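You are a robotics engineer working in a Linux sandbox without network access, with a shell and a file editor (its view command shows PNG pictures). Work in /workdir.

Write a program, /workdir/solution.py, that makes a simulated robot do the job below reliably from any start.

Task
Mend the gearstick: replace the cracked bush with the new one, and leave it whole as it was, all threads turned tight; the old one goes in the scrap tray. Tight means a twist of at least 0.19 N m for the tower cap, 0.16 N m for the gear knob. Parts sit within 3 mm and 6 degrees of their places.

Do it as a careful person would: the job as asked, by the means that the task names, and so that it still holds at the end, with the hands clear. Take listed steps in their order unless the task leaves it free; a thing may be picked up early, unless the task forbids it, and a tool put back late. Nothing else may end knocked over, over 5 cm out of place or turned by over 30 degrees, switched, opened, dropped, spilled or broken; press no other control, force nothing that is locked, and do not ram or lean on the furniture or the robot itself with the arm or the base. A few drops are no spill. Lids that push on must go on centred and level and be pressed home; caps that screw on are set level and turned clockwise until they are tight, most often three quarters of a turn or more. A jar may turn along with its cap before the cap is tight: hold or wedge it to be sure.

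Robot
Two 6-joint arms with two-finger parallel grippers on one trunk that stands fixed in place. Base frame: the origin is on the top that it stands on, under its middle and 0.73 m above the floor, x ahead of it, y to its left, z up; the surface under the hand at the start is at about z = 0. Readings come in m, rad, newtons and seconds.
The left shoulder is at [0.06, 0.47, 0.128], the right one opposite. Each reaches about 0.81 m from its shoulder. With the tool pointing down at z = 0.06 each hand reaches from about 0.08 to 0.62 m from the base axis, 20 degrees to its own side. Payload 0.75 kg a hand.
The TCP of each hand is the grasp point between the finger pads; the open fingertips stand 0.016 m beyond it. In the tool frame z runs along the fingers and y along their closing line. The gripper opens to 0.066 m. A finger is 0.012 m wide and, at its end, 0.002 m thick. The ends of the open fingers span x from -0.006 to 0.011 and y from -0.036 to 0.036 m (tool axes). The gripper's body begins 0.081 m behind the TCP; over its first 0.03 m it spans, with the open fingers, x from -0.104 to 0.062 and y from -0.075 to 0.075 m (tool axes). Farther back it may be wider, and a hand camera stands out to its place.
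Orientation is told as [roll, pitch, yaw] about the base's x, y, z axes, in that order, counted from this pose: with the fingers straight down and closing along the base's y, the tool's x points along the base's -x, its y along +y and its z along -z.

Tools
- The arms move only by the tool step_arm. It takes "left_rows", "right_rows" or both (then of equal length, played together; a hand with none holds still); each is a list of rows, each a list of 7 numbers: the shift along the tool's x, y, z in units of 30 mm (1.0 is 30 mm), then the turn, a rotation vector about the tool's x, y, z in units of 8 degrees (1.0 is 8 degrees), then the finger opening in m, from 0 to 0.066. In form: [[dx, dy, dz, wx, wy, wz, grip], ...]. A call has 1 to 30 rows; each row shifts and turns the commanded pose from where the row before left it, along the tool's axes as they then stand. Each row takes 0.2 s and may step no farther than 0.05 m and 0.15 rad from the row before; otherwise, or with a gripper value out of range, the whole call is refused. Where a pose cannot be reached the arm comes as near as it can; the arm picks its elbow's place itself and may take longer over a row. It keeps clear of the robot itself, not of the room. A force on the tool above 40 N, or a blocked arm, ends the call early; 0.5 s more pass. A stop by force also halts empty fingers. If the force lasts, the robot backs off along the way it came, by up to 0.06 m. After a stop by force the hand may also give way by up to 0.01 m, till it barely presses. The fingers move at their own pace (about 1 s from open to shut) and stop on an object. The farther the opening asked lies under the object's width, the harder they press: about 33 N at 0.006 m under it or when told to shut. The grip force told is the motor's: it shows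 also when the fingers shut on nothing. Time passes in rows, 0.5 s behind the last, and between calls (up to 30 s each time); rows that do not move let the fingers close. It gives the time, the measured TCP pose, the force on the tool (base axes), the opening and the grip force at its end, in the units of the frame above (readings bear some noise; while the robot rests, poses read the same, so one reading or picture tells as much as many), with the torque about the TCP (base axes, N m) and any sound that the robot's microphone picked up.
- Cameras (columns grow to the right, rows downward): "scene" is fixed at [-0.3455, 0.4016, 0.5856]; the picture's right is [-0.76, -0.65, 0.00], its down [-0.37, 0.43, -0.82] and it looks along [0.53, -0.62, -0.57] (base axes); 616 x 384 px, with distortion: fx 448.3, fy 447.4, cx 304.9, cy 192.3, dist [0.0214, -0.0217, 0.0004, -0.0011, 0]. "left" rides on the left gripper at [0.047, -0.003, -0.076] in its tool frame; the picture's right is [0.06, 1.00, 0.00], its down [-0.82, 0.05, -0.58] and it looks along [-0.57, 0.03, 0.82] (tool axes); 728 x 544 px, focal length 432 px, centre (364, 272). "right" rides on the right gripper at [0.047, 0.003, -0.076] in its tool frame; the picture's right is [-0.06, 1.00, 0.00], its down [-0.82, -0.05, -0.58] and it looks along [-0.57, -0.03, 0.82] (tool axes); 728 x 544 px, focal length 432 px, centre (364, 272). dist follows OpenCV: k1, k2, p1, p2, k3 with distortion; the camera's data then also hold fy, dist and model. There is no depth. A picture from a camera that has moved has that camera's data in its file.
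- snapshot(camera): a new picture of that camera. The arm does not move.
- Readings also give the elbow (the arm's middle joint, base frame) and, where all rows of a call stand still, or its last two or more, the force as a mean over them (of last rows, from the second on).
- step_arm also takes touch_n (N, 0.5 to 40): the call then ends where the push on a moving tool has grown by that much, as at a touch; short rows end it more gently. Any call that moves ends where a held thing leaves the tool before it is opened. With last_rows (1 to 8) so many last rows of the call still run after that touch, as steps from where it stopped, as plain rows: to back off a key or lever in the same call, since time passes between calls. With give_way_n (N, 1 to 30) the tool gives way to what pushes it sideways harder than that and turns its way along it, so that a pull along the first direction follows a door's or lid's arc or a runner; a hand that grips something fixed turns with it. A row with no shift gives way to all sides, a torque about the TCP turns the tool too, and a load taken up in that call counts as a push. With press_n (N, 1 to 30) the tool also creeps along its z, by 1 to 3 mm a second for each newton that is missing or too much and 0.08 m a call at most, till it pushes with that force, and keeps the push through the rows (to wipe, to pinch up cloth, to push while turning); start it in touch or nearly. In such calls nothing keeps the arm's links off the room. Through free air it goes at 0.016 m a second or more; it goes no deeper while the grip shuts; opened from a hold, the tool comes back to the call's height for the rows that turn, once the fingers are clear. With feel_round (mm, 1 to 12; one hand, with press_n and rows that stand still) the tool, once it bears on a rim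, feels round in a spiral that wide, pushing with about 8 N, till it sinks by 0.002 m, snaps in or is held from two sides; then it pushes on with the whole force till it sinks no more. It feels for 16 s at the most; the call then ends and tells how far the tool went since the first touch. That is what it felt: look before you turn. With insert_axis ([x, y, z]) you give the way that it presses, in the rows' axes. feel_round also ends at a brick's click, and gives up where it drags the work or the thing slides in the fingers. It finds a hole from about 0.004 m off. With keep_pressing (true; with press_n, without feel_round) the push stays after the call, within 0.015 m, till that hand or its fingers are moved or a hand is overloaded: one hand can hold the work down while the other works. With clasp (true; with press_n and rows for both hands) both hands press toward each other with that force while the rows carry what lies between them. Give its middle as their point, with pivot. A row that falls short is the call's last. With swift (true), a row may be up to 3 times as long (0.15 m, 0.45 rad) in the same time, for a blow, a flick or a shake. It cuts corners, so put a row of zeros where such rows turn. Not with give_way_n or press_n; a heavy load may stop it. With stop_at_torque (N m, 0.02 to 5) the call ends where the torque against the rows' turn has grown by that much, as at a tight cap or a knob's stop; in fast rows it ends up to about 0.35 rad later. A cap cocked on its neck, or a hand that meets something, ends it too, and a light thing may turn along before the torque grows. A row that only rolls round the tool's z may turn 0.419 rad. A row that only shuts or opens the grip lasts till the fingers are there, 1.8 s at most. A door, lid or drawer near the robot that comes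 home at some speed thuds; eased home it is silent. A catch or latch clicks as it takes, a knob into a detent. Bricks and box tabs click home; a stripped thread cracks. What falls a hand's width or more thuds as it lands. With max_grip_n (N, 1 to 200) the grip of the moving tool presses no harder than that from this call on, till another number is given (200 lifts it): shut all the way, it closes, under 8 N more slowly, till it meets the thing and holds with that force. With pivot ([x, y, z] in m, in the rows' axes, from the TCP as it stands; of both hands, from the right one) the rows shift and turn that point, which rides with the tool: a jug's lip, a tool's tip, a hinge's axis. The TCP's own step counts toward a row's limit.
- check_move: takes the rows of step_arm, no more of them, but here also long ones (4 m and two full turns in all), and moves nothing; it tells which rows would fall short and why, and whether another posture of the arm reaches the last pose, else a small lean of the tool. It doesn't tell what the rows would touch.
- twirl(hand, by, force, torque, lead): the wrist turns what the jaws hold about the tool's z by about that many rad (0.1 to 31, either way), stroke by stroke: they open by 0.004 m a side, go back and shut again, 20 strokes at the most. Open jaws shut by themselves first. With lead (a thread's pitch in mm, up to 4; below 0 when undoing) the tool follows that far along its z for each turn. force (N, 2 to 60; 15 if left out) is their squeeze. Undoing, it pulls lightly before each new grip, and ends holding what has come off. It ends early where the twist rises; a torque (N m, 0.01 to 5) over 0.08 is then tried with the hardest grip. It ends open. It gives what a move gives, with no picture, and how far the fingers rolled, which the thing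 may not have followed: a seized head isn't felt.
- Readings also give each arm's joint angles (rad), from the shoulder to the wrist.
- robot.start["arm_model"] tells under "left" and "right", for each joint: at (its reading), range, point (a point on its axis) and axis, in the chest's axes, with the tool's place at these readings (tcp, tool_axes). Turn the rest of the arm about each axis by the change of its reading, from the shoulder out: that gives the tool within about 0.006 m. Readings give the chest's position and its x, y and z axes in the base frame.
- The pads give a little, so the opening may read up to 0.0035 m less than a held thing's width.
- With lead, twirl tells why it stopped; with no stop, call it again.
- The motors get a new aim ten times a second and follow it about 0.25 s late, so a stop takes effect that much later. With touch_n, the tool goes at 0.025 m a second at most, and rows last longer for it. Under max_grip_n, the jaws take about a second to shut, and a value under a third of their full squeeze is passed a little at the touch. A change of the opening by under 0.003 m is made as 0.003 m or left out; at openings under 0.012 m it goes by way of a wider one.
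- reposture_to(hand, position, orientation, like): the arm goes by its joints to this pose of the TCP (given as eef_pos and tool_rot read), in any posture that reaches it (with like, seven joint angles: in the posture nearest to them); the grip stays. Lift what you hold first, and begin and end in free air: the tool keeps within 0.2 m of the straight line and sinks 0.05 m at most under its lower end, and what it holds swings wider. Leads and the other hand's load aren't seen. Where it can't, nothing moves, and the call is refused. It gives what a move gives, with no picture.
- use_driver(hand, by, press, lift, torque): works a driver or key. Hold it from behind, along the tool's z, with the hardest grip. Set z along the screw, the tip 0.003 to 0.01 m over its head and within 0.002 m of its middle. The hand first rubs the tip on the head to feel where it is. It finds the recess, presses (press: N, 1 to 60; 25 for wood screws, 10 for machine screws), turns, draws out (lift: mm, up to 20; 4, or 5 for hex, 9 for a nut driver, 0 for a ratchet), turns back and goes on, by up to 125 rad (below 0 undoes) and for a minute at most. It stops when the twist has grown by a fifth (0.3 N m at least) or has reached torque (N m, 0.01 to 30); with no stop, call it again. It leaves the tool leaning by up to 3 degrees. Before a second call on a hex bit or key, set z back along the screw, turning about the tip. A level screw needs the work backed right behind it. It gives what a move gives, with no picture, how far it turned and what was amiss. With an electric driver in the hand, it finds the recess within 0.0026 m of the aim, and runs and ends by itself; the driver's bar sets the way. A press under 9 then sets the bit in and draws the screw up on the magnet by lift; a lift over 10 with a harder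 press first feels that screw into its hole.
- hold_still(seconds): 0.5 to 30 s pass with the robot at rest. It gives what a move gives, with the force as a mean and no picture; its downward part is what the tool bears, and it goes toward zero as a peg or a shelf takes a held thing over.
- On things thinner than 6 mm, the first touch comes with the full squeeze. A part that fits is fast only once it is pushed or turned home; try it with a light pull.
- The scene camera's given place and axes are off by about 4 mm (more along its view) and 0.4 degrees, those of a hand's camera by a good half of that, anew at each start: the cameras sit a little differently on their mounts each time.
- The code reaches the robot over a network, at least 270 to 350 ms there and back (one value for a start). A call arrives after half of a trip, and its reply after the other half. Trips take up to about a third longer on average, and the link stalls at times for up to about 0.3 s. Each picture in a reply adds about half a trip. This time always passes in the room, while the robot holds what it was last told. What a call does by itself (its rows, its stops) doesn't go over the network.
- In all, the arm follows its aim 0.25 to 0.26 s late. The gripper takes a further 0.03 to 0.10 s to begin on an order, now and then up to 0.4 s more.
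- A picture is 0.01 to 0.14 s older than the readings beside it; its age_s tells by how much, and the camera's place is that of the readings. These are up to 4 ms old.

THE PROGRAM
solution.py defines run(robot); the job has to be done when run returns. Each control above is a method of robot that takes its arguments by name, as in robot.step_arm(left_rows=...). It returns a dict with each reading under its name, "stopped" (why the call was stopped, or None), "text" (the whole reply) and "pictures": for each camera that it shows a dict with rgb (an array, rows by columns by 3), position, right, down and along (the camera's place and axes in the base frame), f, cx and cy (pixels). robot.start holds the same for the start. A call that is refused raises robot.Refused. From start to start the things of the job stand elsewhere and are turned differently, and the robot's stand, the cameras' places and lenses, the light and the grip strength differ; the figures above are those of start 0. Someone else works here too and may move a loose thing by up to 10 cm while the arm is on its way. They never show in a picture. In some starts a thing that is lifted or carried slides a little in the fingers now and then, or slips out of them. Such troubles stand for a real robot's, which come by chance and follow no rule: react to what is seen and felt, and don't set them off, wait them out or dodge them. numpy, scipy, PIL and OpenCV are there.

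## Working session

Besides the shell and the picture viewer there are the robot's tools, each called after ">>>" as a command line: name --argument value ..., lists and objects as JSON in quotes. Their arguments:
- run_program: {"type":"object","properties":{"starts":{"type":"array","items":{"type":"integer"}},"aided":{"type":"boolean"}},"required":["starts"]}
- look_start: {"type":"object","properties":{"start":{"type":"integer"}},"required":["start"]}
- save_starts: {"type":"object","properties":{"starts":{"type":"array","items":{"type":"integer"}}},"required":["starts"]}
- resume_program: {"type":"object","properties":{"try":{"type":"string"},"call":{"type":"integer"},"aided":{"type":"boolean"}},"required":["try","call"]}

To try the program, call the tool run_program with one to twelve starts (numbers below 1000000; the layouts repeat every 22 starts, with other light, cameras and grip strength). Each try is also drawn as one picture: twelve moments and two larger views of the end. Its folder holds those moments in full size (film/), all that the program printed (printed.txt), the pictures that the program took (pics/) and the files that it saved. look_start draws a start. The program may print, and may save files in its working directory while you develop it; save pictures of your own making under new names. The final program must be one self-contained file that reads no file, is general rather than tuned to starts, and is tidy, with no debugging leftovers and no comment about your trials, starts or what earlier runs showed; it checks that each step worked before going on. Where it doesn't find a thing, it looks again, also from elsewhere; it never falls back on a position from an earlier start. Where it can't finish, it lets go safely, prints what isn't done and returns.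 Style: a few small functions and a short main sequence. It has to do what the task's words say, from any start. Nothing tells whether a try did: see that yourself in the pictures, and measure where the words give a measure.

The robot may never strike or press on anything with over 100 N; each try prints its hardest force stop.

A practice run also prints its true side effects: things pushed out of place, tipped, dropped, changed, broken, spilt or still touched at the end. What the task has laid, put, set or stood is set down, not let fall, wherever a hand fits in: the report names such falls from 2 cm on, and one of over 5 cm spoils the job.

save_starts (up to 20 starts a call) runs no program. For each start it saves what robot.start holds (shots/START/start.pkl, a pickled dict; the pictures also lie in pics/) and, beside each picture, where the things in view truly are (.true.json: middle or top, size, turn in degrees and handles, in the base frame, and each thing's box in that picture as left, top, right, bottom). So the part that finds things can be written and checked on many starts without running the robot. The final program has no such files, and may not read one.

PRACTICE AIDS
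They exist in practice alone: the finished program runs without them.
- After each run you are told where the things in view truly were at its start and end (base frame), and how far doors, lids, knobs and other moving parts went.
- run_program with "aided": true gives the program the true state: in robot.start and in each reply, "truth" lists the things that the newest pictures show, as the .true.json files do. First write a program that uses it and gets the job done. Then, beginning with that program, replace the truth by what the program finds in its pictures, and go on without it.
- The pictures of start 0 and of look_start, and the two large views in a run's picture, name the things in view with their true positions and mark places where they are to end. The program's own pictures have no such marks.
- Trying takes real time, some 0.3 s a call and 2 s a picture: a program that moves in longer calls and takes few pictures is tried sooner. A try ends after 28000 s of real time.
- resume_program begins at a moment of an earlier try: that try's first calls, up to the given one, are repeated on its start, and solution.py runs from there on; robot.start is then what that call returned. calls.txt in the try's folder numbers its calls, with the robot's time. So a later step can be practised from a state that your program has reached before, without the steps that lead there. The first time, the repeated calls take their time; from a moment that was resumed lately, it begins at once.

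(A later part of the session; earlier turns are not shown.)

```bash
cd /workdir; cat dev/S; cat dev/R; ls runs/065_start2009; grep -n -A70 "scrap" runs/065_start2009/log.txt | cut -c1-220 | head -110
```

```text
#!/bin/bash
# summary of the tries of one run
for d in /workdir/runs/$1*; do echo "== $(basename $d) $(tail -1 $d/calls.txt) | $(tail -1 $d/printed.txt | cut -c1-100)"; sed -E 's/  */ /g' $d/log.txt | grep -E "MISHAP|!!|Traceback|Error|${2:-XXXX}" | cut -c1-${3:-190} | head -30; done
#!/bin/bash
# R run from to : log lines by call number
d=$(ls -d /workdir/runs/$1* | tail -1); awk -v a=$2 -v b=$3 '$1>=a && $1<=b' $d/log.txt | sed -E 's/, /,/g; s/  */ /g; s/^ ?([0-9]+) [0-9]+/\1/; s/ skew\[[^]]*\]//; s/the commanded pose.*//' | grep -vE "${4:-free_spot}" | cut -c1-${5:-200} | head -70
calls.txt
film
film.png
fits.pkl
log.txt
pics
printed.txt
solution.py
15:  33   642 scrap cracked bush
16-  38   651  reddest [109.6 -208.0 0.0] 26 
17-  40   654  reddest [108.0 -219.0 0.0] 32 
18-  41   654  reddest [108.0 -219.0 0.0] 32 
19-  42   654  reddest [108.0 -219.0 0.0] 32 
20-  43   654  reddest [107.1 -218.7 0.0] 32 
21-  46   661  reddest [96.9 -261.8 0.0] 59 
22-  49   668  reddest [94.7 -246.7 0.0] 55 
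23-  49   668  lift_off cracked bush right
24-  52   672   locate sc0.74 g[185.7 -24.6] yaw2.0 skew[0.1 -0.6 -1.5] sag1.4 
25-  52   672   height_on_lever cracked bush None sc0.60 
26-  55   677  find_part cracked bush [117.8 -228.8 14.8] ax[-20.0 70.0 0.7]  
27-  55   677  free_spot [296.0 -72.0]
28-  55   677  pick_up cracked bush right
29-  57   680   choose wrist-2 lean0 short0
30-  60   684   find_part cracked bush [130.1 -223.1 18.7] ax[-17.9 71.5 4.6]  
31-  61   684   choose wrist-56 lean0 short0
32-  65   694   find_part cracked bush [128.5 -225.1 22.3] ax[17.0 -72.9 1.1]  
33-  66   694   choose wrist-57 lean0 short0
34-  68   700   find_part cracked bush [128.3 -225.0 21.9] ax[-17.2 72.8 -1.0]  
35-  69   700   choose wrist-57 lean17 short0
36-  73   709   find_part cracked bush [127.4 -222.9 21.5] ax[-17.4 72.6 -0.1]  
37-  78   720   grasp r p[128.4 -224.0 27.0] w19.4 Fz4 Mz0.01 q7 0.65
38-  80   722   check_hold [-5.5 0.4 7.8] tilt-175.4 sc0.63 c0.99 r p[128.4 -223.5 67.2] w19.4 Fz-6 Mz0.09 q7 0.68 
39-  80   722  set_down right
40-  81   722   choose wrist-150 lean0 short0
41- 101   754   touch_down 6 to 3 r p[296.8 -65.7 19.9] w19.4 Fz9 Mz-0.06 q7 2.59 | 54.3/0 52.3/3 49.5/2 46.6/3 42.3/3 40.7/3 34.7/3 31.4/-1 28.2/3 26.8/3 24.7/3 21.0/3(1,1) 20.4/5 20.4/6 19.9/9
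42- 109   768  find_part cracked bush [289.4 -75.2 14.1] ax[86.4 3.4 -1.1]  
43- 109   768  free_spot [184.0 -152.0]
44- 109   768  pick_up cracked bush right
45- 111   772   choose wrist0 lean0 short0
46- 116   779   find_part cracked bush [295.5 -68.7 17.0] ax[-86.9 -2.5 -1.7]  
47- 117   779   choose wrist-57 lean0 short0
48- 122   790   find_part cracked bush [295.0 -67.6 19.5] ax[-86.3 -3.7 0.3]  
49- 127   801   grasp r p[292.9 -67.7 24.6] w30.6 Fz6 Mz0.08 q7 0.96
50- 129   802   check_hold [-3.9 0.0 6.7] tilt87.8 sc0.88 c0.97 r p[291.0 -69.7 61.3] w30.6 Fz-5 Mz0.01 q7 0.96 
51- 129   802  set_down right
52- 130   802   choose wrist22 lean0 short0
53- 145   827   touch_down 10 to 3 r p[183.8 -156.6 24.2] w30.6 Fz13 Mz-0.06 q7 -0.40 | 51.9/4 49.5/4 46.7/4 43.3/4 39.7/4 36.8/3 33.7/4 30.7/4 28.0/4 24.3/4 24.2/13
54- 152   837  find_part cracked bush [174.8 -161.8 14.9] ax[1.0 -88.5 1.1]  
55- 152   837  free_spot [296.0 -72.0]
56- 152   837  pick_up cracked bush right
57- 154   840   choose wrist5 lean0 short0
58- 157   845   find_part cracked bush [181.6 -155.9 18.6] ax[0.6 -89.1 0.7]  
59- 158   845   choose wrist22 lean-37 short0
60- 162   854   find_part cracked bush [178.4 -146.9 19.1] ax[1.5 -87.1 -2.5]  
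61- 170   868   grasp r p[173.9 -151.1 22.9] w30.6 Fz5 Mz0.12 q7 -1.86
62- 172   870   check_hold [-0.6 0.0 5.5] tilt53.5 sc0.91 c0.82 r p[172.3 -151.9 60.0] w30.6 Fz-6 Mz-0.02 q7 -1.47 
63- 172   870  set_down right
64- 173   870   choose wrist16 lean37 short0
65- 188   893   touch_down 10 to -1 r p[297.2 -69.3 19.6] w30.3 Fz12 Mz-0.09 q7 -0.26 | 46.5/-1 43.7/-2 41.1/-0 41.3/-0 38.9/0 36.3/3 33.3/3 30.0/3 25.1/1 24.2/3 20.3/6 19.6/12
66- 191   897   !! None ['right hand out of reach, approached as far as the arm can: row 2 (row 2: joint 5 at its end (1 is at the shoulder); short by 0.027 m and 0.0 rad)']
67- 192   898   !! None ['right hand out of reach, approached as far as the arm can: row 1 (row 1: joint 5 at its end (1 is at the shoulder); short by 0.013 m and 0.0 rad)']
68- 193   900   !! None ['right hand out of reach, approached as far as the arm can: row 1 (row 1: joint 5 at its end (1 is at the shoulder); short by 0.028 m and 0.017 rad)']
69- 194   901   !! None ['right hand out of reach, approached as far as the arm can: row 1 (row 1: joint 5 at its end (1 is at the shoulder); short by 0.014 m and 0.0 rad)']
70- 195   902   !! None ['right hand out of reach, approached as far as the arm can: row 1 (row 1: joint 5 at its end (1 is at the shoulder); short by 0.028 m and 0.017 rad)']
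71- 196   903   !! None ['right hand out of reach, approached as far as the arm can: row 1 (row 1: joint 5 at its end (1 is at the shoulder); short by 0.027 m and 0.017 rad)']
72- 196   903   MISHAP the right hand did not get where it was sent
73- 196   903 let_go right
74: 200   910 scrap cracked bush
75- 203   914  reddest [108.0 -208.0 0.0] 26 
76- 205   916  reddest [103.3 -218.7 0.0] 33 
77- 207   918  reddest [100.0 -224.0 0.0] 38 
78- 208   918  reddest [100.0 -224.0 0.0] 38 
79- 208   918  lift_off cracked bush right
80- 211   923   locate sc0.72 g[186.0 -24.8] yaw1.9 skew[0.1 -0.6 -1.5] sag1.6 
81- 211   923   height_on_lever cracked bush None sc0.57 
82- 214   928  find_part cracked bush [286.8 -84.0 8.2] ax[0.1 0.9 89.1]  
83- 214   928  free_spot [184.0 -152.0]
84- 214   928  pick_up cracked bush right
85- 216   930   choose wrist0 lean0 short0
86- 221   938   find_part cracked bush [292.7 -78.1 11.7] ax[0.6 0.8 89.0]  
87- 222   938   choose wrist1 lean0 short0
88- 224   941   find_part cracked bush [293.1 -78.1 13.4] ax[0.6 0.7 89.1]  
89- 229   951   grasp r p[291.5 -79.9 28.3] w30.6 Fz0 Mz0.01 q7 -0.04
90- 231   952   check_hold [-2.4 0.0 16.3] tilt-2.7 sc0.81 c0.88 r p[292.0 -78.4 66.8] w30.6 Fz-6 Mz-0.08 q7 -0.04 
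91- 235   960  reddest [96.7 -231.7 0.0] 39 
92- 236   960  reddest [96.7 -231.7 0.0] 39 
93- 237   960  reddest [96.7 -231.7 0.0] 39 
94- 237   960  set_down right
95- 238   960   choose wrist-6 lean-3 short0
96- 250   979   touch_down 9 to 6 r p[96.2 -233.8 30.7] w30.6 Fz13 Mz-0.07 q7 0.09 | 55.2/3 52.3/4 49.3/5 46.3/4 43.5/3 40.4/4 37.4/4 34.9/3 32.3/6 30.7/13
97- 256   987  make_out [94.2 -238.0 14.1] ax[0.2 1.1 88.9] sc0.95 c0.73  
98- 259   995 end cpu 44
```

```bash
cd /workdir; sed -n 92,104p runs/062_start2006/calls.txt | cut -c1-200; cat runs/062_start2006/printed.txt | cut -c1-200 | head -30; tail -2 runs/062_start2006/calls.txt; dev/mkres 2006 11 "[NEW_BUSH,SPRING,CAP,GAITER]"; grep -n "hold_still" runs/062_start2006/calls.txt
```

```text
92 157.5 s step_arm
93 161.1 s step_arm
94 162.4 s step_arm
95 163.6 s step_arm
96 164.8 s step_arm
97 166.9 s step_arm
98 168.7 s hold_still
99 170.0 s step_arm
100 171.2 s step_arm
101 172.9 s step_arm
102 176.1 s step_arm
103 179.3 s step_arm
104 179.7 s snapshot
Trouble (take off the gear knob): stopped in row 2 (left hand): the held thing left the tool; the commanded pose is now the measured one
Trouble (take off the gear knob): the gear knob is not to be seen
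Trouble (take off the gear knob): the gear knob is not to be seen
Trouble (take off the gear knob): the gear knob is not to be seen
Trouble (take off the gear knob): the gear knob is not to be seen
Trouble (take off the gear knob): the gear knob is not to be seen
Trouble (take off the gear knob): the gear knob is not to be seen
Trouble (take off the gear knob): the gear knob is not to be seen
Not done: take off the gear knob, take off the gaiter, take off the tower cap, take off the spring, scrap the cracked bush, put on the new bush, put on the spring, put on the tower cap, put on the gai
548 1156.3 s snapshot
549 1158.8 s step_arm
98:98 168.7 s hold_still
```

>>> resume_program --try "062_start2006" --call 98

```text
start 2006: the program ran to its end; ended at 655 s after 340 calls; force stops 0; side effects: none; picture: runs/066_start2006/film.png
truly, at the start (base frame, m): gearstick middle [0.18, 0.035, 0.031], turned -90.0 degrees; new bush middle [0.107, 0.165, 0.015], turned -35.0 degrees; lever gaiter middle [0.18, 0.035, 0.113], turned -90.0 degrees; tower cap middle [0.18, 0.035, 0.077], turned -90.0 degrees; gear knob middle [0.18, 0.035, 0.169], turned -90.0 degrees; scrap tray top [0.146, -0.264, 0.004], turned 95.0 degrees; spare parts board middle [0.199, 0.273, 0.005], turned -77.0 degrees; gearstick leaflet middle [0.565, -0.017, 0.133], turned -107.0 degrees; scrap tray middle [0.146, -0.264, 0.018], turned -85.0 degrees; yellow test lead middle [0.353, -0.43, 0.003]; yellow plug middle [0.509, -0.45, 0.007], turned 90.0 degrees; blue test lead middle [0.353, -0.49, 0.003]; blue plug middle [0.509, -0.47, 0.007], turned 90.0 degrees; blue plug middle [0.509, -0.51, 0.007], turned 90.0 degrees; red test lead middle [0.353, 0.5, 0.003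]
truly, at the end (base frame, m): gearstick middle [0.18, 0.035, 0.031], turned -90.0 degrees; gear lever rod middle [0.18, 0.035, 0.093], turned -90.0 degrees; new bush middle [0.107, 0.165, 0.015], turned -35.0 degrees; lever gaiter middle [0.18, 0.035, 0.113], turned -91.0 degrees; tower cap middle [0.18, 0.035, 0.077], turned -90.0 degrees; gear knob middle [0.18, 0.035, 0.169], turned 90.0 degrees; scrap tray top [0.146, -0.264, 0.004], turned 95.0 degrees; spare parts board middle [0.199, 0.273, 0.005], turned -77.0 degrees; yellow test lead middle [0.353, -0.43, 0.003]; scrap tray middle [0.146, -0.264, 0.018], turned -85.0 degrees; blue test lead middle [0.353, -0.49, 0.003]; red test lead middle [0.353, 0.5, 0.003]; yellow plug middle [0.509, -0.41, 0.007], turned 90.0 degrees; green test lead middle [0.353, 0.56, 0.003]; yellow plug middle [0.509, -0.45, 0.007], turned 90.0 degrees; blue plug middle [0.509, -0.47, 0.007], turned 90.0 degrees
The gearstick is mended.
```

```bash
cd /workdir; dev/R 066_start2006 0 260 "free_spot|XX" 170
```

```text
7 calibrate right
14 calibrate_camera [-0.7 1.3 3.1] ax[0.1 0.2 89.8]
14 find_gearstick right
15 find_plate [176.0 12.0 0.0] a
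17 find_plate [176.0 20.0 0.0] a
19 locate sc0.78 g[178.3 30.3] yaw1.3 sag3.1 
22 locate sc0.81 g[181.0 31.2] yaw1.5 sag1.0 
22 calibrate left
29 calibrate_camera [-0.7 -0.1 0.4] ax[0.0 -0.0 90.0]
29 find_gearstick left
30 find_plate [204.0 64.0 0.0] a
32 find_plate [204.0 60.0 0.0] a
34 locate sc0.79 g[202.0 49.0] yaw6.0 sag2.7 
37 locate sc0.82 g[189.8 43.1] yaw5.9 sag-2.2 
37 put_on gear knob
39 locate sc0.81 g[187.3 43.3] yaw0.3 sag-1.0 
39 height_on_lever gear knob None sc0.11 
41 find_part gear knob None 
44 find_part gear knob None 
47 find_part gear knob None 
49 find_part gear knob None 
52 find_part gear knob None 
54 find_part gear knob None 
56 find_part gear knob None 
60 find_part gear knob None 
63 find_part gear knob None 
66 find_part gear knob None 
68 find_part gear knob None 
71 find_part gear knob None 
73 find_part gear knob None 
75 find_part gear knob None 
79 find_part gear knob None 
82 find_part gear knob None 
85 find_part gear knob None 
87 find_part gear knob None 
90 find_part gear knob None 
92 find_part gear knob [538.2 395.6 21.4] ax[-0.7 -1.2 88.6] 
92 pick_up gear knob left
94 choose wrist-6 lean0 short0
99 find_part gear knob [540.5 389.1 23.2] ax[-1.3 -0.9 88.4] 
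100 choose wrist-5 lean0 short0
102 find_part gear knob [540.3 388.8 23.1] ax[-0.8 -0.9 88.7] 
107 grasp l p[539.9 388.8 32.5] w36.4 Fz2 Mz-0.09 q7 0.01
109 check_hold [-0.2 0.0 9.9] tilt-0.1 sc0.93 c0.97 l p[538.9 389.6 67.4] w36.4 Fz-5 Mz-0.03 q7 0.01 
109 lower_onto_lever gear knob left
114 check_hold [-0.7 -0.0 10.3] tilt-2.1 sc0.92 c0.98 l p[187.0 42.1 212.8] w36.1 Fz2 Mz-0.06 q7 2.96 
115 locate sc0.69 g[185.7 43.2] yaw0.8 sag-2.7 
125 touch_down 7 to 175 l p[185.6 42.1 188.5] w36.1 Fz10 Mz0.06 q7 2.95 | 199.8/2 198.6/2 196.7/2 192.4/3 190.4/4 188.5/10
126 start_thread gear knob left
132 slide False to 199 l p[187.0 41.2 187.5] w36.1 Fz2 Mz-0.12 q7 -2.75 | 187.6/-6 187.8/-11 188.7/-9 190.2/-14
132 tighten gear knob left
138 grasp l p[186.1 42.9 186.0] w36.7 Fz1 Mz0.00 q7 2.95
167 twists 0.12 0.18 0.14 0.16 0.14 0.16 0.13 0.13 0.14 0.13 0.15 0.18 0.16 0.14 0.14 0.15 0.16 0.13 0.10 0.12 0.13 0.15 0.13 0.11 0.14 0.14 0.15 0.15 l p[186.6 42.1 185.
172 grasp l p[186.6 44.3 188.3] w36.4 Fz0 Mz0.04 q7 2.96
201 twists 0.15 0.14 0.13 0.15 0.13 0.12 0.12 0.13 0.16 0.12 0.18 0.15 0.17 0.12 0.15 0.12 0.16 0.16 0.14 0.12 0.14 0.16 0.13 0.17 0.17 0.13 0.20 0.14 l p[185.6 45.1 188.
206 grasp l p[186.3 41.2 185.0] w36.7 Fz0 Mz-0.02 q7 2.96
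235 twists 0.15 0.15 0.16 0.15 0.17 0.13 0.15 0.14 0.18 0.16 0.11 0.14 0.14 0.16 0.12 0.11 0.14 0.10 0.17 0.14 0.17 0.18 0.17 0.13 0.15 0.10 0.15 0.15 l p[187.5 41.7 183.
240 grasp l p[185.9 45.0 185.8] w35.9 Fz0 Mz-0.02 q7 2.96
```

View /workdir/runs/066_start2006/film.png

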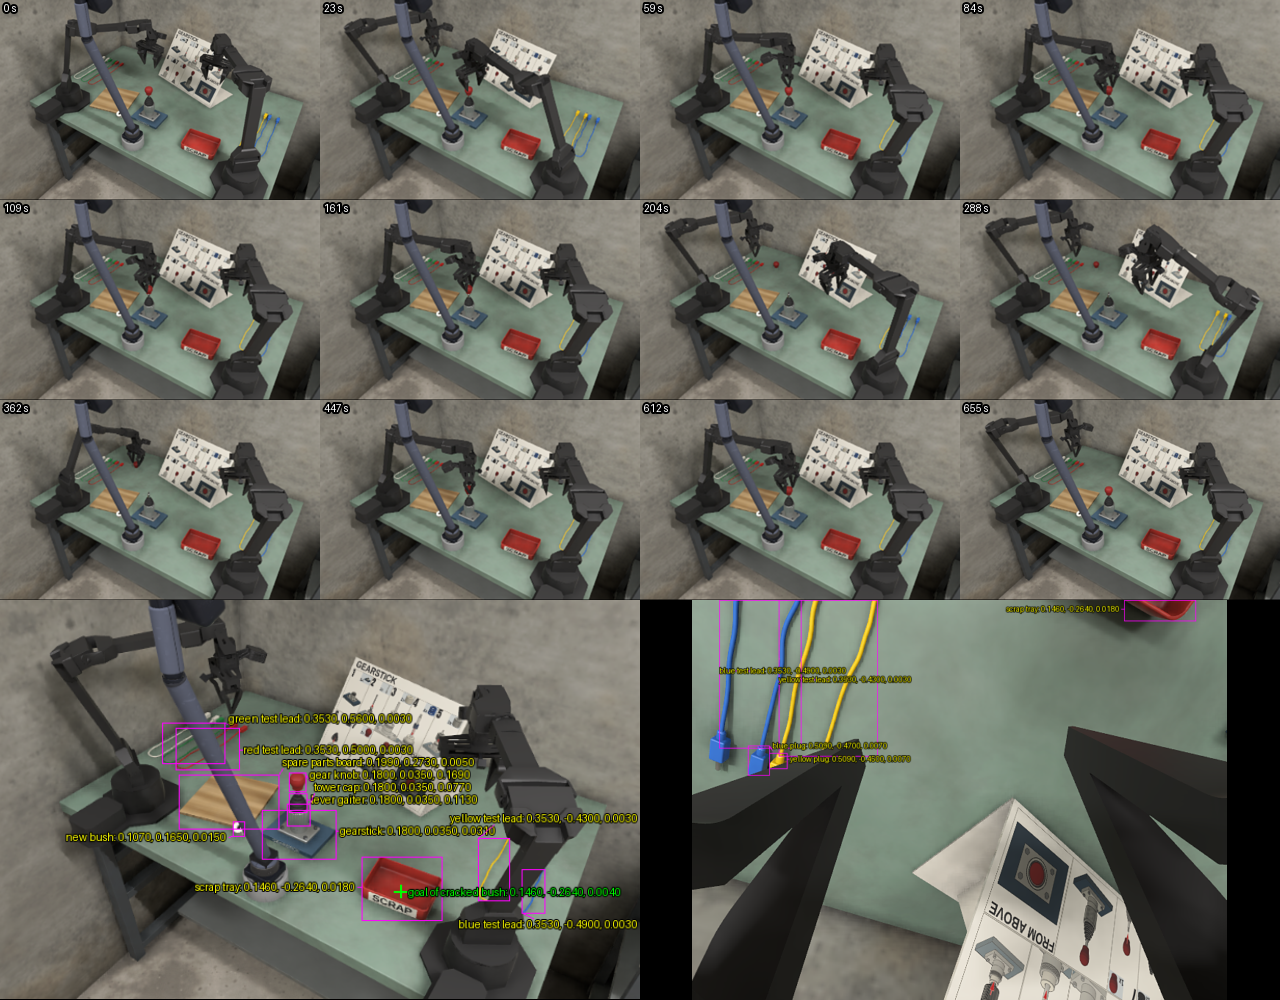

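```bash
cd /workdir; cp dev/sol.py dev/sol_v066.py; dev/mk
```

```text
(no output)
```

>>> run_program --starts '[2013,2014,2015,2016,2017,2018,2019,2020,2021,2022,2023,2028]'

```text
start 2013: the program ran to its end; ended at 1380 s after 952 calls; force stops 0; side effects: none; picture: runs/067_start2013/film.png
truly, at the start (base frame, m): gearstick middle [0.18, 0.035, 0.031], turned -90.0 degrees; new bush middle [0.045, 0.147, 0.01], turned 35.0 degrees; lever gaiter middle [0.18, 0.035, 0.113], turned -90.0 degrees; tower cap middle [0.18, 0.035, 0.077], turned -90.0 degrees; gear knob middle [0.18, 0.035, 0.169], turned -90.0 degrees; scrap tray top [0.055, -0.24, 0.004], turned 110.0 degrees; gearstick leaflet middle [0.55, 0.048, 0.133], turned -105.0 degrees; spare parts board middle [0.195, 0.254, 0.005], turned -89.0 degrees; scrap tray middle [0.055, -0.24, 0.018], turned -70.0 degrees; yellow test lead middle [0.353, -0.43, 0.003]; yellow plug middle [0.509, -0.41, 0.007], turned 90.0 degrees; blue test lead middle [0.353, -0.49, 0.003]; red test lead middle [0.353, 0.5, 0.003]; yellow plug middle [0.509, -0.45, 0.007], turned 90.0 degrees; blue plug middle [0.509, -0.47, 0.007], turned 90.0 degrees; red plug middle [0.509, 0.48, 0.007], turned 90.0 degrees
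truly, at the end (base frame, m): gearstick middle [0.182, 0.041, 0.031], turned -88.0 degrees; gear lever rod middle [0.183, 0.041, 0.093], turned -89.0 degrees; lever gaiter middle [0.182, 0.041, 0.113], turned -79.0 degrees; tower cap middle [0.182, 0.041, 0.077], turned 123.0 degrees; gear knob middle [0.182, 0.041, 0.169], turned -82.0 degrees; cracked bush middle [0.053, -0.214, 0.014], turned -72.0 degrees; scrap tray top [0.055, -0.239, 0.004], turned 110.0 degrees; yellow test lead middle [0.353, -0.43, 0.003]; spare parts board middle [0.195, 0.254, 0.005], turned -89.0 degrees; blue test lead middle [0.353, -0.49, 0.003]; red test lead middle [0.353, 0.5, 0.003]; yellow plug middle [0.509, -0.41, 0.007], turned 90.0 degrees; green test lead middle [0.353, 0.56, 0.003]; yellow plug middle [0.509, -0.45, 0.007], turned 90.0 degrees; scrap tray middle [0.055, -0.239, 0.018], turned -70.0 degrees; blue plug middle [0.509, -0.47, 0.007], turned 90.0 degrees
Trouble (take off the gear knob): stopped in row 2 (left hand): the held thing left the tool; the commanded pose is now the measured one
The gearstick is mended.

start 2014: the program ran to its end; ended at 1485 s after 1021 calls; force stops 0; side effects: none; picture: runs/067_start2014/film.png
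truly, at the start (base frame, m): gearstick middle [0.13, -0.015, 0.031], turned -90.0 degrees; new bush middle [0.054, 0.243, 0.019], turned 148.0 degrees; lever gaiter middle [0.13, -0.015, 0.113], turned -90.0 degrees; tower cap middle [0.13, -0.015, 0.077], turned -90.0 degrees; gear knob middle [0.13, -0.015, 0.169], turned -90.0 degrees; scrap tray top [0.153, -0.304, 0.004], turned 129.0 degrees; yellow plug middle [0.459, -0.46, 0.007], turned 90.0 degrees; yellow plug middle [0.459, -0.5, 0.007], turned 90.0 degrees; blue plug middle [0.459, -0.52, 0.007], turned 90.0 degrees; yellow test lead middle [0.303, -0.48, 0.003]; blue plug middle [0.459, -0.56, 0.007], turned 90.0 degrees; blue test lead middle [0.303, -0.54, 0.003]; gearstick leaflet middle [0.496, -0.123, 0.133], turned -88.0 degrees; scrap tray middle [0.153, -0.304, 0.018], turned -51.0 degrees; spare parts board middle [0.137, 0.239, 0.005], turned -89.0 degrees
truly, at the end (base frame, m): gearstick middle [0.133, -0.012, 0.031], turned -87.0 degrees; gear lever rod middle [0.133, -0.012, 0.093], turned -89.0 degrees; lever gaiter middle [0.133, -0.012, 0.113], turned -91.0 degrees; tower cap middle [0.133, -0.012, 0.077], turned 138.0 degrees; gear knob middle [0.133, -0.012, 0.169], turned 26.0 degrees; cracked bush middle [0.142, -0.278, 0.014], turned -107.0 degrees; scrap tray top [0.153, -0.304, 0.004], turned 129.0 degrees; red test lead middle [0.303, 0.45, 0.003]; scrap tray middle [0.153, -0.304, 0.018], turned -51.0 degrees; yellow test lead middle [0.303, -0.48, 0.003]; spare parts board middle [0.137, 0.239, 0.005], turned -89.0 degrees; yellow plug middle [0.459, -0.46, 0.007], turned 90.0 degrees; gearstick leaflet middle [0.496, -0.123, 0.133], turned -88.0 degrees; blue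 test lead middle [0.303, -0.54, 0.003]; yellow plug middle [0.459, -0.5, 0.007], turned 90.0 degrees; blue plug middle [0.459, -0.52, 0.007], turned 90.0 degrees
Trouble (put on the new bush): the new bush is not as it was seen
The gearstick is mended.

start 2015: the program ran to its end; ended at 1540 s after 1059 calls; force stops 0; side effects: none; picture: runs/067_start2015/film.png
truly, at the start (base frame, m): gearstick middle [0.13, -0.015, 0.031], turned -90.0 degrees; gear lever rod middle [0.13, -0.015, 0.093], turned -90.0 degrees; new bush middle [0.086, 0.247, 0.019], turned 1.0 degrees; lever gaiter middle [0.13, -0.015, 0.113], turned -90.0 degrees; tower cap middle [0.13, -0.015, 0.077], turned -90.0 degrees; gear knob middle [0.13, -0.015, 0.169], turned -90.0 degrees; scrap tray top [0.167, -0.27, 0.004], turned 121.0 degrees; red plug middle [0.459, 0.47, 0.007], turned 90.0 degrees; green plug middle [0.459, 0.49, 0.007], turned 90.0 degrees; red plug middle [0.459, 0.43, 0.007], turned 90.0 degrees; green plug middle [0.459, 0.53, 0.007], turned 90.0 degrees; white plug middle [0.459, 0.55, 0.007], turned 90.0 degrees; red test lead middle [0.303, 0.45, 0.003]; green test lead middle [0.303, 0.51, 0.003]; white plug middle [0.459, 0.59, 0.007], turned 90.0 degrees; yellow plug middle [0.459, -0.46, 0.007], turned 90.0 degrees
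truly, at the end (base frame, m): gearstick middle [0.129, -0.011, 0.031], turned -91.0 degrees; gear lever rod middle [0.129, -0.011, 0.093], turned -93.0 degrees; lever gaiter middle [0.128, -0.011, 0.113], turned -93.0 degrees; tower cap middle [0.129, -0.011, 0.077], turned 138.0 degrees; gear knob middle [0.129, -0.011, 0.169], turned 24.0 degrees; cracked bush middle [0.162, -0.244, 0.014], turned -112.0 degrees; scrap tray top [0.167, -0.27, 0.004], turned 121.0 degrees; scrap tray middle [0.167, -0.27, 0.018], turned -59.0 degrees; red test lead middle [0.303, 0.45, 0.003]; yellow test lead middle [0.303, -0.48, 0.003]; green test lead middle [0.303, 0.51, 0.003]; red plug middle [0.459, 0.43, 0.007], turned 90.0 degrees; yellow plug middle [0.459, -0.46, 0.007], turned 90.0 degrees; blue test lead middle [0.303, -0.54, 0.003]; red plug middle [0.459, 0.47, 0.007], turned 90.0 degrees; green plug middle [0.459, 0.49, 0.007], turned 90.0 degrees
Trouble (put on the new bush): stopped in row 11 (left hand): the held thing left the tool; the commanded pose is now the measured one
Trouble (put on the new bush): the new bush is not on its seat
The gearstick is mended.

start 2016: the program ran to its end; ended at 1454 s after 976 calls; force stops 0; side effects: none; picture: runs/067_start2016/film.png
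truly, at the start (base frame, m): gearstick middle [0.18, 0.035, 0.031], turned -90.0 degrees; gear lever rod middle [0.18, 0.035, 0.093], turned -90.0 degrees; new bush middle [0.115, 0.246, 0.019], turned 53.0 degrees; lever gaiter middle [0.18, 0.035, 0.113], turned -90.0 degrees; tower cap middle [0.18, 0.035, 0.077], turned -90.0 degrees; gear knob middle [0.18, 0.035, 0.169], turned -90.0 degrees; scrap tray top [0.167, -0.182, 0.004], turned 53.0 degrees; gearstick leaflet middle [0.538, 0.133, 0.133], turned -91.0 degrees; scrap tray middle [0.167, -0.182, 0.018], turned -127.0 degrees; spare parts board middle [0.086, 0.25, 0.005], turned -74.0 degrees; yellow test lead middle [0.353, -0.43, 0.003]; red test lead middle [0.353, 0.5, 0.003]; red plug middle [0.509, 0.48, 0.007], turned 90.0 degrees; blue test lead middle [0.353, -0.49, 0.003]; red plug middle [0.509, 0.52, 0.007], turned 90.0 degrees; green test lead middle [0.353, 0.56, 0.003]
truly, at the end (base frame, m): gearstick middle [0.183, 0.043, 0.031], turned -86.0 degrees; gear lever rod middle [0.183, 0.043, 0.093], turned -88.0 degrees; lever gaiter middle [0.182, 0.043, 0.113], turned -87.0 degrees; tower cap middle [0.183, 0.043, 0.077], turned 64.0 degrees; gear knob middle [0.183, 0.043, 0.169], turned -126.0 degrees; cracked bush middle [0.184, -0.165, 0.014], turned -106.0 degrees; scrap tray top [0.167, -0.182, 0.004], turned 53.0 degrees; yellow test lead middle [0.353, -0.43, 0.003]; red test lead middle [0.353, 0.5, 0.003]; blue test lead middle [0.353, -0.49, 0.003]; scrap tray middle [0.167, -0.182, 0.018], turned -127.0 degrees; spare parts board middle [0.086, 0.25, 0.005], turned -74.0 degrees; green test lead middle [0.353, 0.56, 0.003]; yellow plug middle [0.509, -0.41, 0.007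], turned 90.0 degrees; red plug middle [0.509, 0.48, 0.007], turned 90.0 degrees; gearstick leaflet middle [0.538, 0.133, 0.133], turned -91.0 degrees
The gearstick is mended.

start 2017: the program ran to its end; ended at 1403 s after 937 calls; force stops 0; side effects: none; picture: runs/067_start2017/film.png
truly, at the start (base frame, m): gearstick middle [0.18, 0.035, 0.031], turned -90.0 degrees; gear lever rod middle [0.18, 0.035, 0.093], turned -90.0 degrees; new bush middle [0.108, 0.23, 0.019], turned -143.0 degrees; lever gaiter middle [0.18, 0.035, 0.113], turned -90.0 degrees; tower cap middle [0.18, 0.035, 0.077], turned -90.0 degrees; gear knob middle [0.18, 0.035, 0.169], turned -90.0 degrees; gearstick leaflet middle [0.541, 0.11, 0.133], turned -78.0 degrees; scrap tray middle [0.129, -0.215, 0.018], turned -83.0 degrees; spare parts board middle [0.117, 0.251, 0.005], turned -90.0 degrees; yellow test lead middle [0.353, -0.43, 0.003]; yellow plug middle [0.509, -0.41, 0.007], turned 90.0 degrees; blue test lead middle [0.353, -0.49, 0.003]; yellow plug middle [0.509, -0.45, 0.007], turned 90.0 degrees; blue plug middle [0.509, -0.47, 0.007], turned 90.0 degrees
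truly, at the end (base frame, m): gearstick middle [0.179, 0.038, 0.031], turned -90.0 degrees; gear lever rod middle [0.179, 0.038, 0.093], turned -92.0 degrees; lever gaiter middle [0.179, 0.039, 0.113], turned -96.0 degrees; tower cap middle [0.179, 0.038, 0.077], turned 139.0 degrees; gear knob middle [0.179, 0.038, 0.169], turned 25.0 degrees; cracked bush middle [0.123, -0.195, 0.014], turned -91.0 degrees; scrap tray top [0.129, -0.215, 0.004], turned 97.0 degrees; yellow test lead middle [0.353, -0.43, 0.003]; blue test lead middle [0.353, -0.49, 0.003]; scrap tray middle [0.129, -0.215, 0.018], turned -83.0 degrees; spare parts board middle [0.117, 0.251, 0.005], turned -90.0 degrees; yellow plug middle [0.509, -0.41, 0.007], turned 90.0 degrees; yellow plug middle [0.509, -0.45, 0.007], turned 90.0 degrees; blue plug middle [0.509, -0.47, 0.007], turned 90.0 degrees; blue plug middle [0.509, -0.51, 0.007], turned 90.0 degrees; gearstick leaflet middle [0.541, 0.11, 0.133], turned -78.0 degrees
The gearstick is mended.

start 2018: the program ran to its end; ended at 1440 s after 976 calls; force stops 0; side effects: none; picture: runs/067_start2018/film.png
truly, at the start (base frame, m): gearstick middle [0.13, -0.015, 0.031], turned -90.0 degrees; new bush middle [0.142, 0.161, 0.019], turned -159.0 degrees; lever gaiter middle [0.13, -0.015, 0.113], turned -90.0 degrees; tower cap middle [0.13, -0.015, 0.077], turned -90.0 degrees; gear knob middle [0.13, -0.015, 0.169], turned -90.0 degrees; scrap tray top [0.162, -0.195, 0.004], turned 101.0 degrees; gearstick leaflet middle [0.504, 0.042, 0.133], turned -107.0 degrees; scrap tray middle [0.162, -0.195, 0.018], turned -79.0 degrees; yellow plug middle [0.459, -0.46, 0.007], turned 90.0 degrees; yellow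 test lead middle [0.303, -0.48, 0.003]; yellow plug middle [0.459, -0.5, 0.007], turned 90.0 degrees; blue plug middle [0.459, -0.52, 0.007], turned 90.0 degrees; blue test lead middle [0.303, -0.54, 0.003]; spare parts board middle [0.071, 0.226, 0.005], turned -64.0 degrees; blue plug middle [0.459, -0.56, 0.007], turned 90.0 degrees
truly, at the end (base frame, m): gearstick middle [0.13, -0.01, 0.031], turned -89.0 degrees; gear lever rod middle [0.13, -0.01, 0.093], turned -90.0 degrees; lever gaiter middle [0.13, -0.009, 0.113], turned -88.0 degrees; tower cap middle [0.13, -0.01, 0.077], turned 174.0 degrees; gear knob middle [0.13, -0.01, 0.169], turned 27.0 degrees; cracked bush middle [0.156, -0.187, 0.014], turned -94.0 degrees; scrap tray top [0.162, -0.195, 0.004], turned 101.0 degrees; red test lead middle [0.303, 0.45, 0.003]; yellow test lead middle [0.303, -0.48, 0.003]; green test lead middle [0.303, 0.51, 0.003]; scrap tray middle [0.162, -0.195, 0.018], turned -79.0 degrees; red plug middle [0.459, 0.43, 0.007], turned 90.0 degrees; yellow plug middle [0.459, -0.46, 0.007], turned 90.0 degrees; red plug middle [0.459, 0.47, 0.007], turned 90.0 degrees; blue test lead middle [0.303, -0.54, 0.003]; yellow plug middle [0.459, -0.5, 0.007], turned 90.0 degrees
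Trouble (take off the tower cap): stopped in row 2 (left hand): the held thing left the tool; the commanded pose is now the measured one
The gearstick is mended.

start 2019: the program ran to its end; ended at 1427 s after 946 calls; force stops 0; side effects: none; picture: runs/067_start2019/film.png
truly, at the start (base frame, m): gearstick middle [0.18, 0.035, 0.031], turned -90.0 degrees; new bush middle [0.136, 0.225, 0.019], turned -45.0 degrees; lever gaiter middle [0.18, 0.035, 0.113], turned -90.0 degrees; tower cap middle [0.18, 0.035, 0.077], turned -90.0 degrees; gear knob middle [0.18, 0.035, 0.169], turned -90.0 degrees; scrap tray middle [0.187, -0.178, 0.018], turned -118.0 degrees; gearstick leaflet middle [0.544, 0.071, 0.133], turned -111.0 degrees; spare parts board middle [0.212, 0.264, 0.005], turned -114.0 degrees; yellow test lead middle [0.353, -0.43, 0.003]; yellow plug middle [0.509, -0.41, 0.007], turned 90.0 degrees; yellow plug middle [0.509, -0.45, 0.007], turned 90.0 degrees; blue test lead middle [0.353, -0.49, 0.003]
truly, at the end (base frame, m): gearstick middle [0.179, 0.037, 0.031], turned -90.0 degrees; gear lever rod middle [0.179, 0.037, 0.093], turned -92.0 degrees; lever gaiter middle [0.179, 0.038, 0.113], turned -92.0 degrees; tower cap middle [0.179, 0.037, 0.077], turned 127.0 degrees; gear knob middle [0.179, 0.037, 0.169], turned -93.0 degrees; cracked bush middle [0.191, -0.175, 0.014], turned -107.0 degrees; scrap tray top [0.187, -0.178, 0.004], turned 62.0 degrees; spare parts board middle [0.212, 0.265, 0.005], turned -114.0 degrees; yellow test lead middle [0.353, -0.43, 0.003]; blue test lead middle [0.353, -0.49, 0.003]; red test lead middle [0.353, 0.5, 0.003]; scrap tray middle [0.187, -0.178, 0.018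], turned -118.0 degrees; yellow plug middle [0.509, -0.41, 0.007], turned 90.0 degrees; green test lead middle [0.353, 0.56, 0.003]; yellow plug middle [0.509, -0.45, 0.007], turned 90.0 degrees; blue plug middle [0.509, -0.47, 0.007], turned 90.0 degrees
Trouble (put on the spring): the spring is not in the fingers
The gearstick is mended.

start 2020: the program ran to its end; ended at 1317 s after 943 calls; force stops 0; side effects: none; picture: runs/067_start2020/film.png
truly, at the start (base frame, m): gearstick middle [0.18, 0.035, 0.031], turned -90.0 degrees; gear lever rod middle [0.18, 0.035, 0.093], turned -90.0 degrees; new bush middle [0.164, 0.25, 0.019], turned -163.0 degrees; lever gaiter middle [0.18, 0.035, 0.113], turned -90.0 degrees; tower cap middle [0.18, 0.035, 0.077], turned -90.0 degrees; gear knob middle [0.18, 0.035, 0.169], turned -90.0 degrees; scrap tray top [0.081, -0.245, 0.004], turned 90.0 degrees; gearstick leaflet middle [0.53, 0.084, 0.133], turned -72.0 degrees; spare parts board middle [0.216, 0.276, 0.005], turned -60.0 degrees; yellow test lead middle [0.353, -0.43, 0.003]; yellow plug middle [0.509, -0.41, 0.007], turned 90.0 degrees; yellow plug middle [0.509, -0.45, 0.007], turned 90.0 degrees; scrap tray middle [0.081, -0.245, 0.018], turned -90.0 degrees; blue test lead middle [0.353, -0.49, 0.003]; blue plug middle [0.509, -0.47, 0.007], turned 90.0 degrees
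truly, at the end (base frame, m): gearstick middle [0.178, 0.042, 0.031], turned -90.0 degrees; gear lever rod middle [0.178, 0.042, 0.093], turned -92.0 degrees; lever gaiter middle [0.178, 0.043, 0.113], turned -162.0 degrees; tower cap middle [0.178, 0.042, 0.077], turned 55.0 degrees; gear knob middle [0.178, 0.042, 0.169], turned 22.0 degrees; cracked bush middle [0.084, -0.227, 0.014], turned -78.0 degrees; scrap tray top [0.081, -0.245, 0.004], turned 90.0 degrees; spare parts board middle [0.216, 0.276, 0.005], turned -60.0 degrees; yellow test lead middle [0.353, -0.43, 0.003]; blue test lead middle [0.353, -0.49, 0.003]; scrap tray middle [0.081, -0.245, 0.018], turned -90.0 degrees; yellow plug middle [0.509, -0.41, 0.007], turned 90.0 degrees; yellow plug middle [0.509, -0.45, 0.007], turned 90.0 degrees; blue plug middle [0.509, -0.47, 0.007], turned 90.0 degrees; blue plug middle [0.509, -0.51, 0.007], turned 90.0 degrees; gearstick leaflet middle [0.53, 0.084, 0.133], turned -72.0 degrees
The gearstick is mended.

start 2021: the program ran to its end; ended at 1460 s after 983 calls; force stops 0; side effects: none; picture: runs/067_start2021/film.png
truly, at the start (base frame, m): gearstick middle [0.13, -0.015, 0.031], turned -90.0 degrees; gear lever rod middle [0.13, -0.015, 0.093], turned -90.0 degrees; new bush middle [0.019, 0.123, 0.016], turned 79.0 degrees; lever gaiter middle [0.13, -0.015, 0.113], turned -90.0 degrees; tower cap middle [0.13, -0.015, 0.077], turned -90.0 degrees; gear knob middle [0.13, -0.015, 0.169], turned -90.0 degrees; scrap tray top [0.025, -0.211, 0.004], turned 88.0 degrees; gearstick leaflet middle [0.503, 0.071, 0.133], turned -87.0 degrees; yellow test lead middle [0.303, -0.48, 0.003]; yellow plug middle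 [0.459, -0.46, 0.007], turned 90.0 degrees; spare parts board middle [0.094, 0.236, 0.005], turned -81.0 degrees; yellow plug middle [0.459, -0.5, 0.007], turned 90.0 degrees; blue test lead middle [0.303, -0.54, 0.003]; blue plug middle [0.459, -0.52, 0.007], turned 90.0 degrees; scrap tray middle [0.025, -0.211, 0.018], turned -92.0 degrees; blue plug middle [0.459, -0.56, 0.007], turned 90.0 degrees
truly, at the end (base frame, m): gearstick middle [0.129, -0.013, 0.031], turned -91.0 degrees; gear lever rod middle [0.129, -0.013, 0.093], turned -92.0 degrees; lever gaiter middle [0.129, -0.013, 0.113], turned -87.0 degrees; tower cap middle [0.129, -0.013, 0.077], turned 130.0 degrees; gear knob middle [0.129, -0.013, 0.169], turned 25.0 degrees; cracked bush middle [0.026, -0.186, 0.014], turned -80.0 degrees; scrap tray top [0.025, -0.211, 0.004], turned 88.0 degrees; red test lead middle [0.303, 0.45, 0.003]; yellow test lead middle [0.303, -0.48, 0.003]; green test lead middle [0.303, 0.51, 0.003]; red plug middle [0.459, 0.43, 0.007], turned 90.0 degrees; red plug middle [0.459, 0.47, 0.007], turned 90.0 degrees; yellow plug middle [0.459, -0.46, 0.007], turned 90.0 degrees; blue test lead middle [0.303, -0.54, 0.003]; spare parts board middle [0.094, 0.236, 0.005], turned -81.0 degrees; green plug middle [0.459, 0.49, 0.007], turned 90.0 degrees
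The gearstick is mended.

start 2022: the program ran to its end; ended at 1364 s after 930 calls; force stops 0; side effects: none; picture: runs/067_start2022/film.png
truly, at the start (base frame, m): gearstick middle [0.13, -0.015, 0.031], turned -90.0 degrees; new bush middle [0.114, 0.227, 0.019], turned 158.0 degrees; lever gaiter middle [0.13, -0.015, 0.113], turned -90.0 degrees; tower cap middle [0.13, -0.015, 0.077], turned -90.0 degrees; gear knob middle [0.13, -0.015, 0.169], turned -90.0 degrees; scrap tray top [0.099, -0.231, 0.004], turned 62.0 degrees; red plug middle [0.459, 0.47, 0.007], turned 90.0 degrees; green plug middle [0.459, 0.49, 0.007], turned 90.0 degrees; red plug middle [0.459, 0.43, 0.007], turned 90.0 degrees; green plug middle [0.459, 0.53, 0.007], turned 90.0 degrees; white plug middle [0.459, 0.55, 0.007], turned 90.0 degrees; red test lead middle [0.303, 0.45, 0.003]; green test lead middle [0.303, 0.51, 0.003]; white plug middle [0.459, 0.59, 0.007], turned 90.0 degrees; white test lead middle [0.303, 0.57, 0.003]; yellow test lead middle [0.303, -0.48, 0.003]
truly, at the end (base frame, m): gearstick middle [0.129, -0.009, 0.031], turned -90.0 degrees; gear lever rod middle [0.129, -0.009, 0.093], turned -91.0 degrees; lever gaiter middle [0.129, -0.008, 0.113], turned -89.0 degrees; tower cap middle [0.129, -0.009, 0.077], turned 133.0 degrees; gear knob middle [0.129, -0.009, 0.169], turned 28.0 degrees; cracked bush middle [0.109, -0.209, 0.014], turned -95.0 degrees; scrap tray top [0.099, -0.231, 0.004], turned 62.0 degrees; red test lead middle [0.303, 0.45, 0.003]; yellow test lead middle [0.303, -0.48, 0.003]; green test lead middle [0.303, 0.51, 0.003]; red plug middle [0.459, 0.43, 0.007], turned 90.0 degrees; yellow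 plug middle [0.459, -0.46, 0.007], turned 90.0 degrees; scrap tray middle [0.099, -0.231, 0.018], turned -118.0 degrees; red plug middle [0.459, 0.47, 0.007], turned 90.0 degrees; blue test lead middle [0.303, -0.54, 0.003]; green plug middle [0.459, 0.49, 0.007], turned 90.0 degrees
The gearstick is mended.

start 2023: the program ran to its end; ended at 1380 s after 955 calls; force stops 0; side effects: none; picture: runs/067_start2023/film.png
truly, at the start (base frame, m): gearstick middle [0.18, 0.035, 0.031], turned -90.0 degrees; new bush middle [0.177, 0.195, 0.019], turned -112.0 degrees; lever gaiter middle [0.18, 0.035, 0.113], turned -90.0 degrees; tower cap middle [0.18, 0.035, 0.077], turned -90.0 degrees; gear knob middle [0.18, 0.035, 0.169], turned -90.0 degrees; scrap tray top [0.198, -0.151, 0.004], turned 80.0 degrees; gearstick leaflet middle [0.528, -0.04, 0.133], turned -92.0 degrees; scrap tray middle [0.198, -0.151, 0.018], turned -100.0 degrees; spare parts board middle [0.128, 0.261, 0.005], turned -87.0 degrees; yellow test lead middle [0.353, -0.43, 0.003]; yellow plug middle [0.509, -0.41, 0.007], turned 90.0 degrees; yellow plug middle [0.509, -0.45, 0.007], turned 90.0 degrees; blue test lead middle [0.353, -0.49, 0.003]; red test lead middle [0.353, 0.5, 0.003]
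truly, at the end (base frame, m): gearstick middle [0.179, 0.037, 0.031], turned -90.0 degrees; gear lever rod middle [0.179, 0.037, 0.093], turned -91.0 degrees; lever gaiter middle [0.179, 0.037, 0.113], turned -86.0 degrees; tower cap middle [0.179, 0.037, 0.077], turned -93.0 degrees; gear knob middle [0.179, 0.037, 0.169], turned 27.0 degrees; cracked bush middle [0.198, -0.147, 0.014], turned -107.0 degrees; scrap tray top [0.198, -0.151, 0.004], turned 80.0 degrees; yellow test lead middle [0.353, -0.43, 0.003]; blue test lead middle [0.353, -0.49, 0.003]; spare parts board middle [0.128, 0.261, 0.005], turned -87.0 degrees; red test lead middle [0.353, 0.5, 0.003]; scrap tray middle [0.198, -0.151, 0.018], turned -100.0 degrees; yellow plug middle [0.509, -0.41, 0.007], turned 90.0 degrees; green test lead middle [0.353, 0.56, 0.003]; yellow plug middle [0.509, -0.45, 0.007], turned 90.0 degrees; blue plug middle [0.509, -0.47, 0.007], turned 90.0 degrees
The gearstick is mended.

start 2028: the program ran to its end; ended at 1285 s after 901 calls; force stops 0; side effects: none; picture: runs/067_start2028/film.png
truly, at the start (base frame, m): gearstick middle [0.18, 0.035, 0.031], turned -90.0 degrees; gear lever rod middle [0.18, 0.035, 0.093], turned -90.0 degrees; new bush middle [0.107, 0.165, 0.015], turned -35.0 degrees; lever gaiter middle [0.18, 0.035, 0.113], turned -90.0 degrees; tower cap middle [0.18, 0.035, 0.077], turned -90.0 degrees; gear knob middle [0.18, 0.035, 0.169], turned -90.0 degrees; scrap tray top [0.146, -0.264, 0.004], turned 95.0 degrees; scrap tray middle [0.146, -0.264, 0.018], turned -85.0 degrees; gearstick leaflet middle [0.565, -0.017, 0.133], turned -107.0 degrees; spare parts board middle [0.199, 0.273, 0.005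], turned -77.0 degrees; yellow test lead middle [0.353, -0.43, 0.003]; yellow plug middle [0.509, -0.41, 0.007], turned 90.0 degrees; blue test lead middle [0.353, -0.49, 0.003]; yellow plug middle [0.509, -0.45, 0.007], turned 90.0 degrees; blue plug middle [0.509, -0.47, 0.007], turned 90.0 degrees
truly, at the end (base frame, m): gearstick middle [0.18, 0.037, 0.031], turned -90.0 degrees; gear lever rod middle [0.18, 0.037, 0.093], turned -92.0 degrees; lever gaiter middle [0.18, 0.037, 0.113], turned -93.0 degrees; tower cap middle [0.18, 0.037, 0.077], turned -160.0 degrees; gear knob middle [0.18, 0.037, 0.169], turned 27.0 degrees; cracked bush middle [0.149, -0.233, 0.014], turned -91.0 degrees; scrap tray top [0.146, -0.264, 0.004], turned 95.0 degrees; spare parts board middle [0.199, 0.273, 0.005], turned -77.0 degrees; yellow test lead middle [0.353, -0.43, 0.003]; scrap tray middle [0.146, -0.264, 0.018], turned -85.0 degrees; blue test lead middle [0.353, -0.49, 0.003]; red test lead middle [0.353, 0.5, 0.003]; yellow plug middle [0.509, -0.41, 0.007], turned 90.0 degrees; yellow plug middle [0.509, -0.45, 0.007], turned 90.0 degrees; green test lead middle [0.353, 0.56, 0.003]; blue plug middle [0.509, -0.47, 0.007], turned 90.0 degrees
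The gearstick is mended.
```

```bash
cd /workdir; dev/S 067; for s in 2013 2016 2018 2020 2023 2028; do echo $s; grep twists runs/067_start$s/log.txt | sed -E 's/ l p\[.*//' | awk '{n=NF; if ($n>0.35) {printf "  "; for(i=(n-7>3?n-7:4);i<=n;i++) printf "%s ",$i; print ""}}'; done
```

```text
== 067_start2013 952 1379.5 s step_arm | The gearstick is mended.
 98 166 !! stopped in row 2 (left hand): the held thing left the tool; the commanded pose is now the measured one ['heard: thud']
 98 166 MISHAP stopped in row 2 (left hand): the held thing left the tool; the commanded pose is now the measured one
== 067_start2014 1021 1485.2 s step_arm | The gearstick is mended.
 388 605 MISHAP the new bush is not as it was seen
== 067_start2015 1059 1539.7 s step_arm | The gearstick is mended.
 423 670 !! stopped in row 11 (left hand): the held thing left the tool; the commanded pose is now the measured one []
 423 670 MISHAP stopped in row 11 (left hand): the held thing left the tool; the commanded pose is now the measured one
 483 754 MISHAP the new bush is not on its seat
== 067_start2016 976 1454.0 s step_arm | The gearstick is mended.
== 067_start2017 937 1403.2 s step_arm | The gearstick is mended.
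== 067_start2018 976 1439.7 s step_arm | The gearstick is mended.
 237 387 !! stopped in row 2 (left hand): the held thing left the tool; the commanded pose is now the measured one []
 237 387 MISHAP stopped in row 2 (left hand): the held thing left the tool; the commanded pose is now the measured one
== 067_start2019 946 1427.0 s step_arm | The gearstick is mended.
 407 664 MISHAP the spring is not in the fingers
== 067_start2020 943 1317.1 s step_arm | The gearstick is mended.
== 067_start2021 983 1459.9 s step_arm | The gearstick is mended.
== 067_start2022 930 1363.8 s step_arm | The gearstick is mended.
== 067_start2023 955 1379.4 s step_arm | The gearstick is mended.
== 067_start2028 901 1284.3 s step_arm | The gearstick is mended.
2013
  0.12 0.12 0.12 0.21 0.35 0.38 0.40 0.50 
  0.13 0.13 0.13 0.20 0.32 0.39 0.41 0.66 
2016
  0.10 0.10 0.27 0.35 0.39 0.45 0.46 0.61 
  0.12 0.13 0.13 0.30 0.37 0.44 0.41 0.78 
2018
  0.15 0.15 0.20 0.33 0.42 0.49 0.47 0.59 
  0.14 0.12 0.13 0.18 0.34 0.42 0.40 0.92 
2020
  0.20 0.21 0.25 0.30 0.39 0.47 0.49 0.68 
  0.18 0.18 0.20 0.30 0.38 0.44 0.42 0.69 
2023
  0.23 0.34 0.39 0.51 
  0.17 0.16 0.12 0.24 0.32 0.43 0.42 0.67 
2028
  0.24 0.18 0.17 0.18 0.31 0.35 0.44 0.49 
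  0.13 0.16 0.28 0.33 0.38 0.46 0.47 0.61 
```

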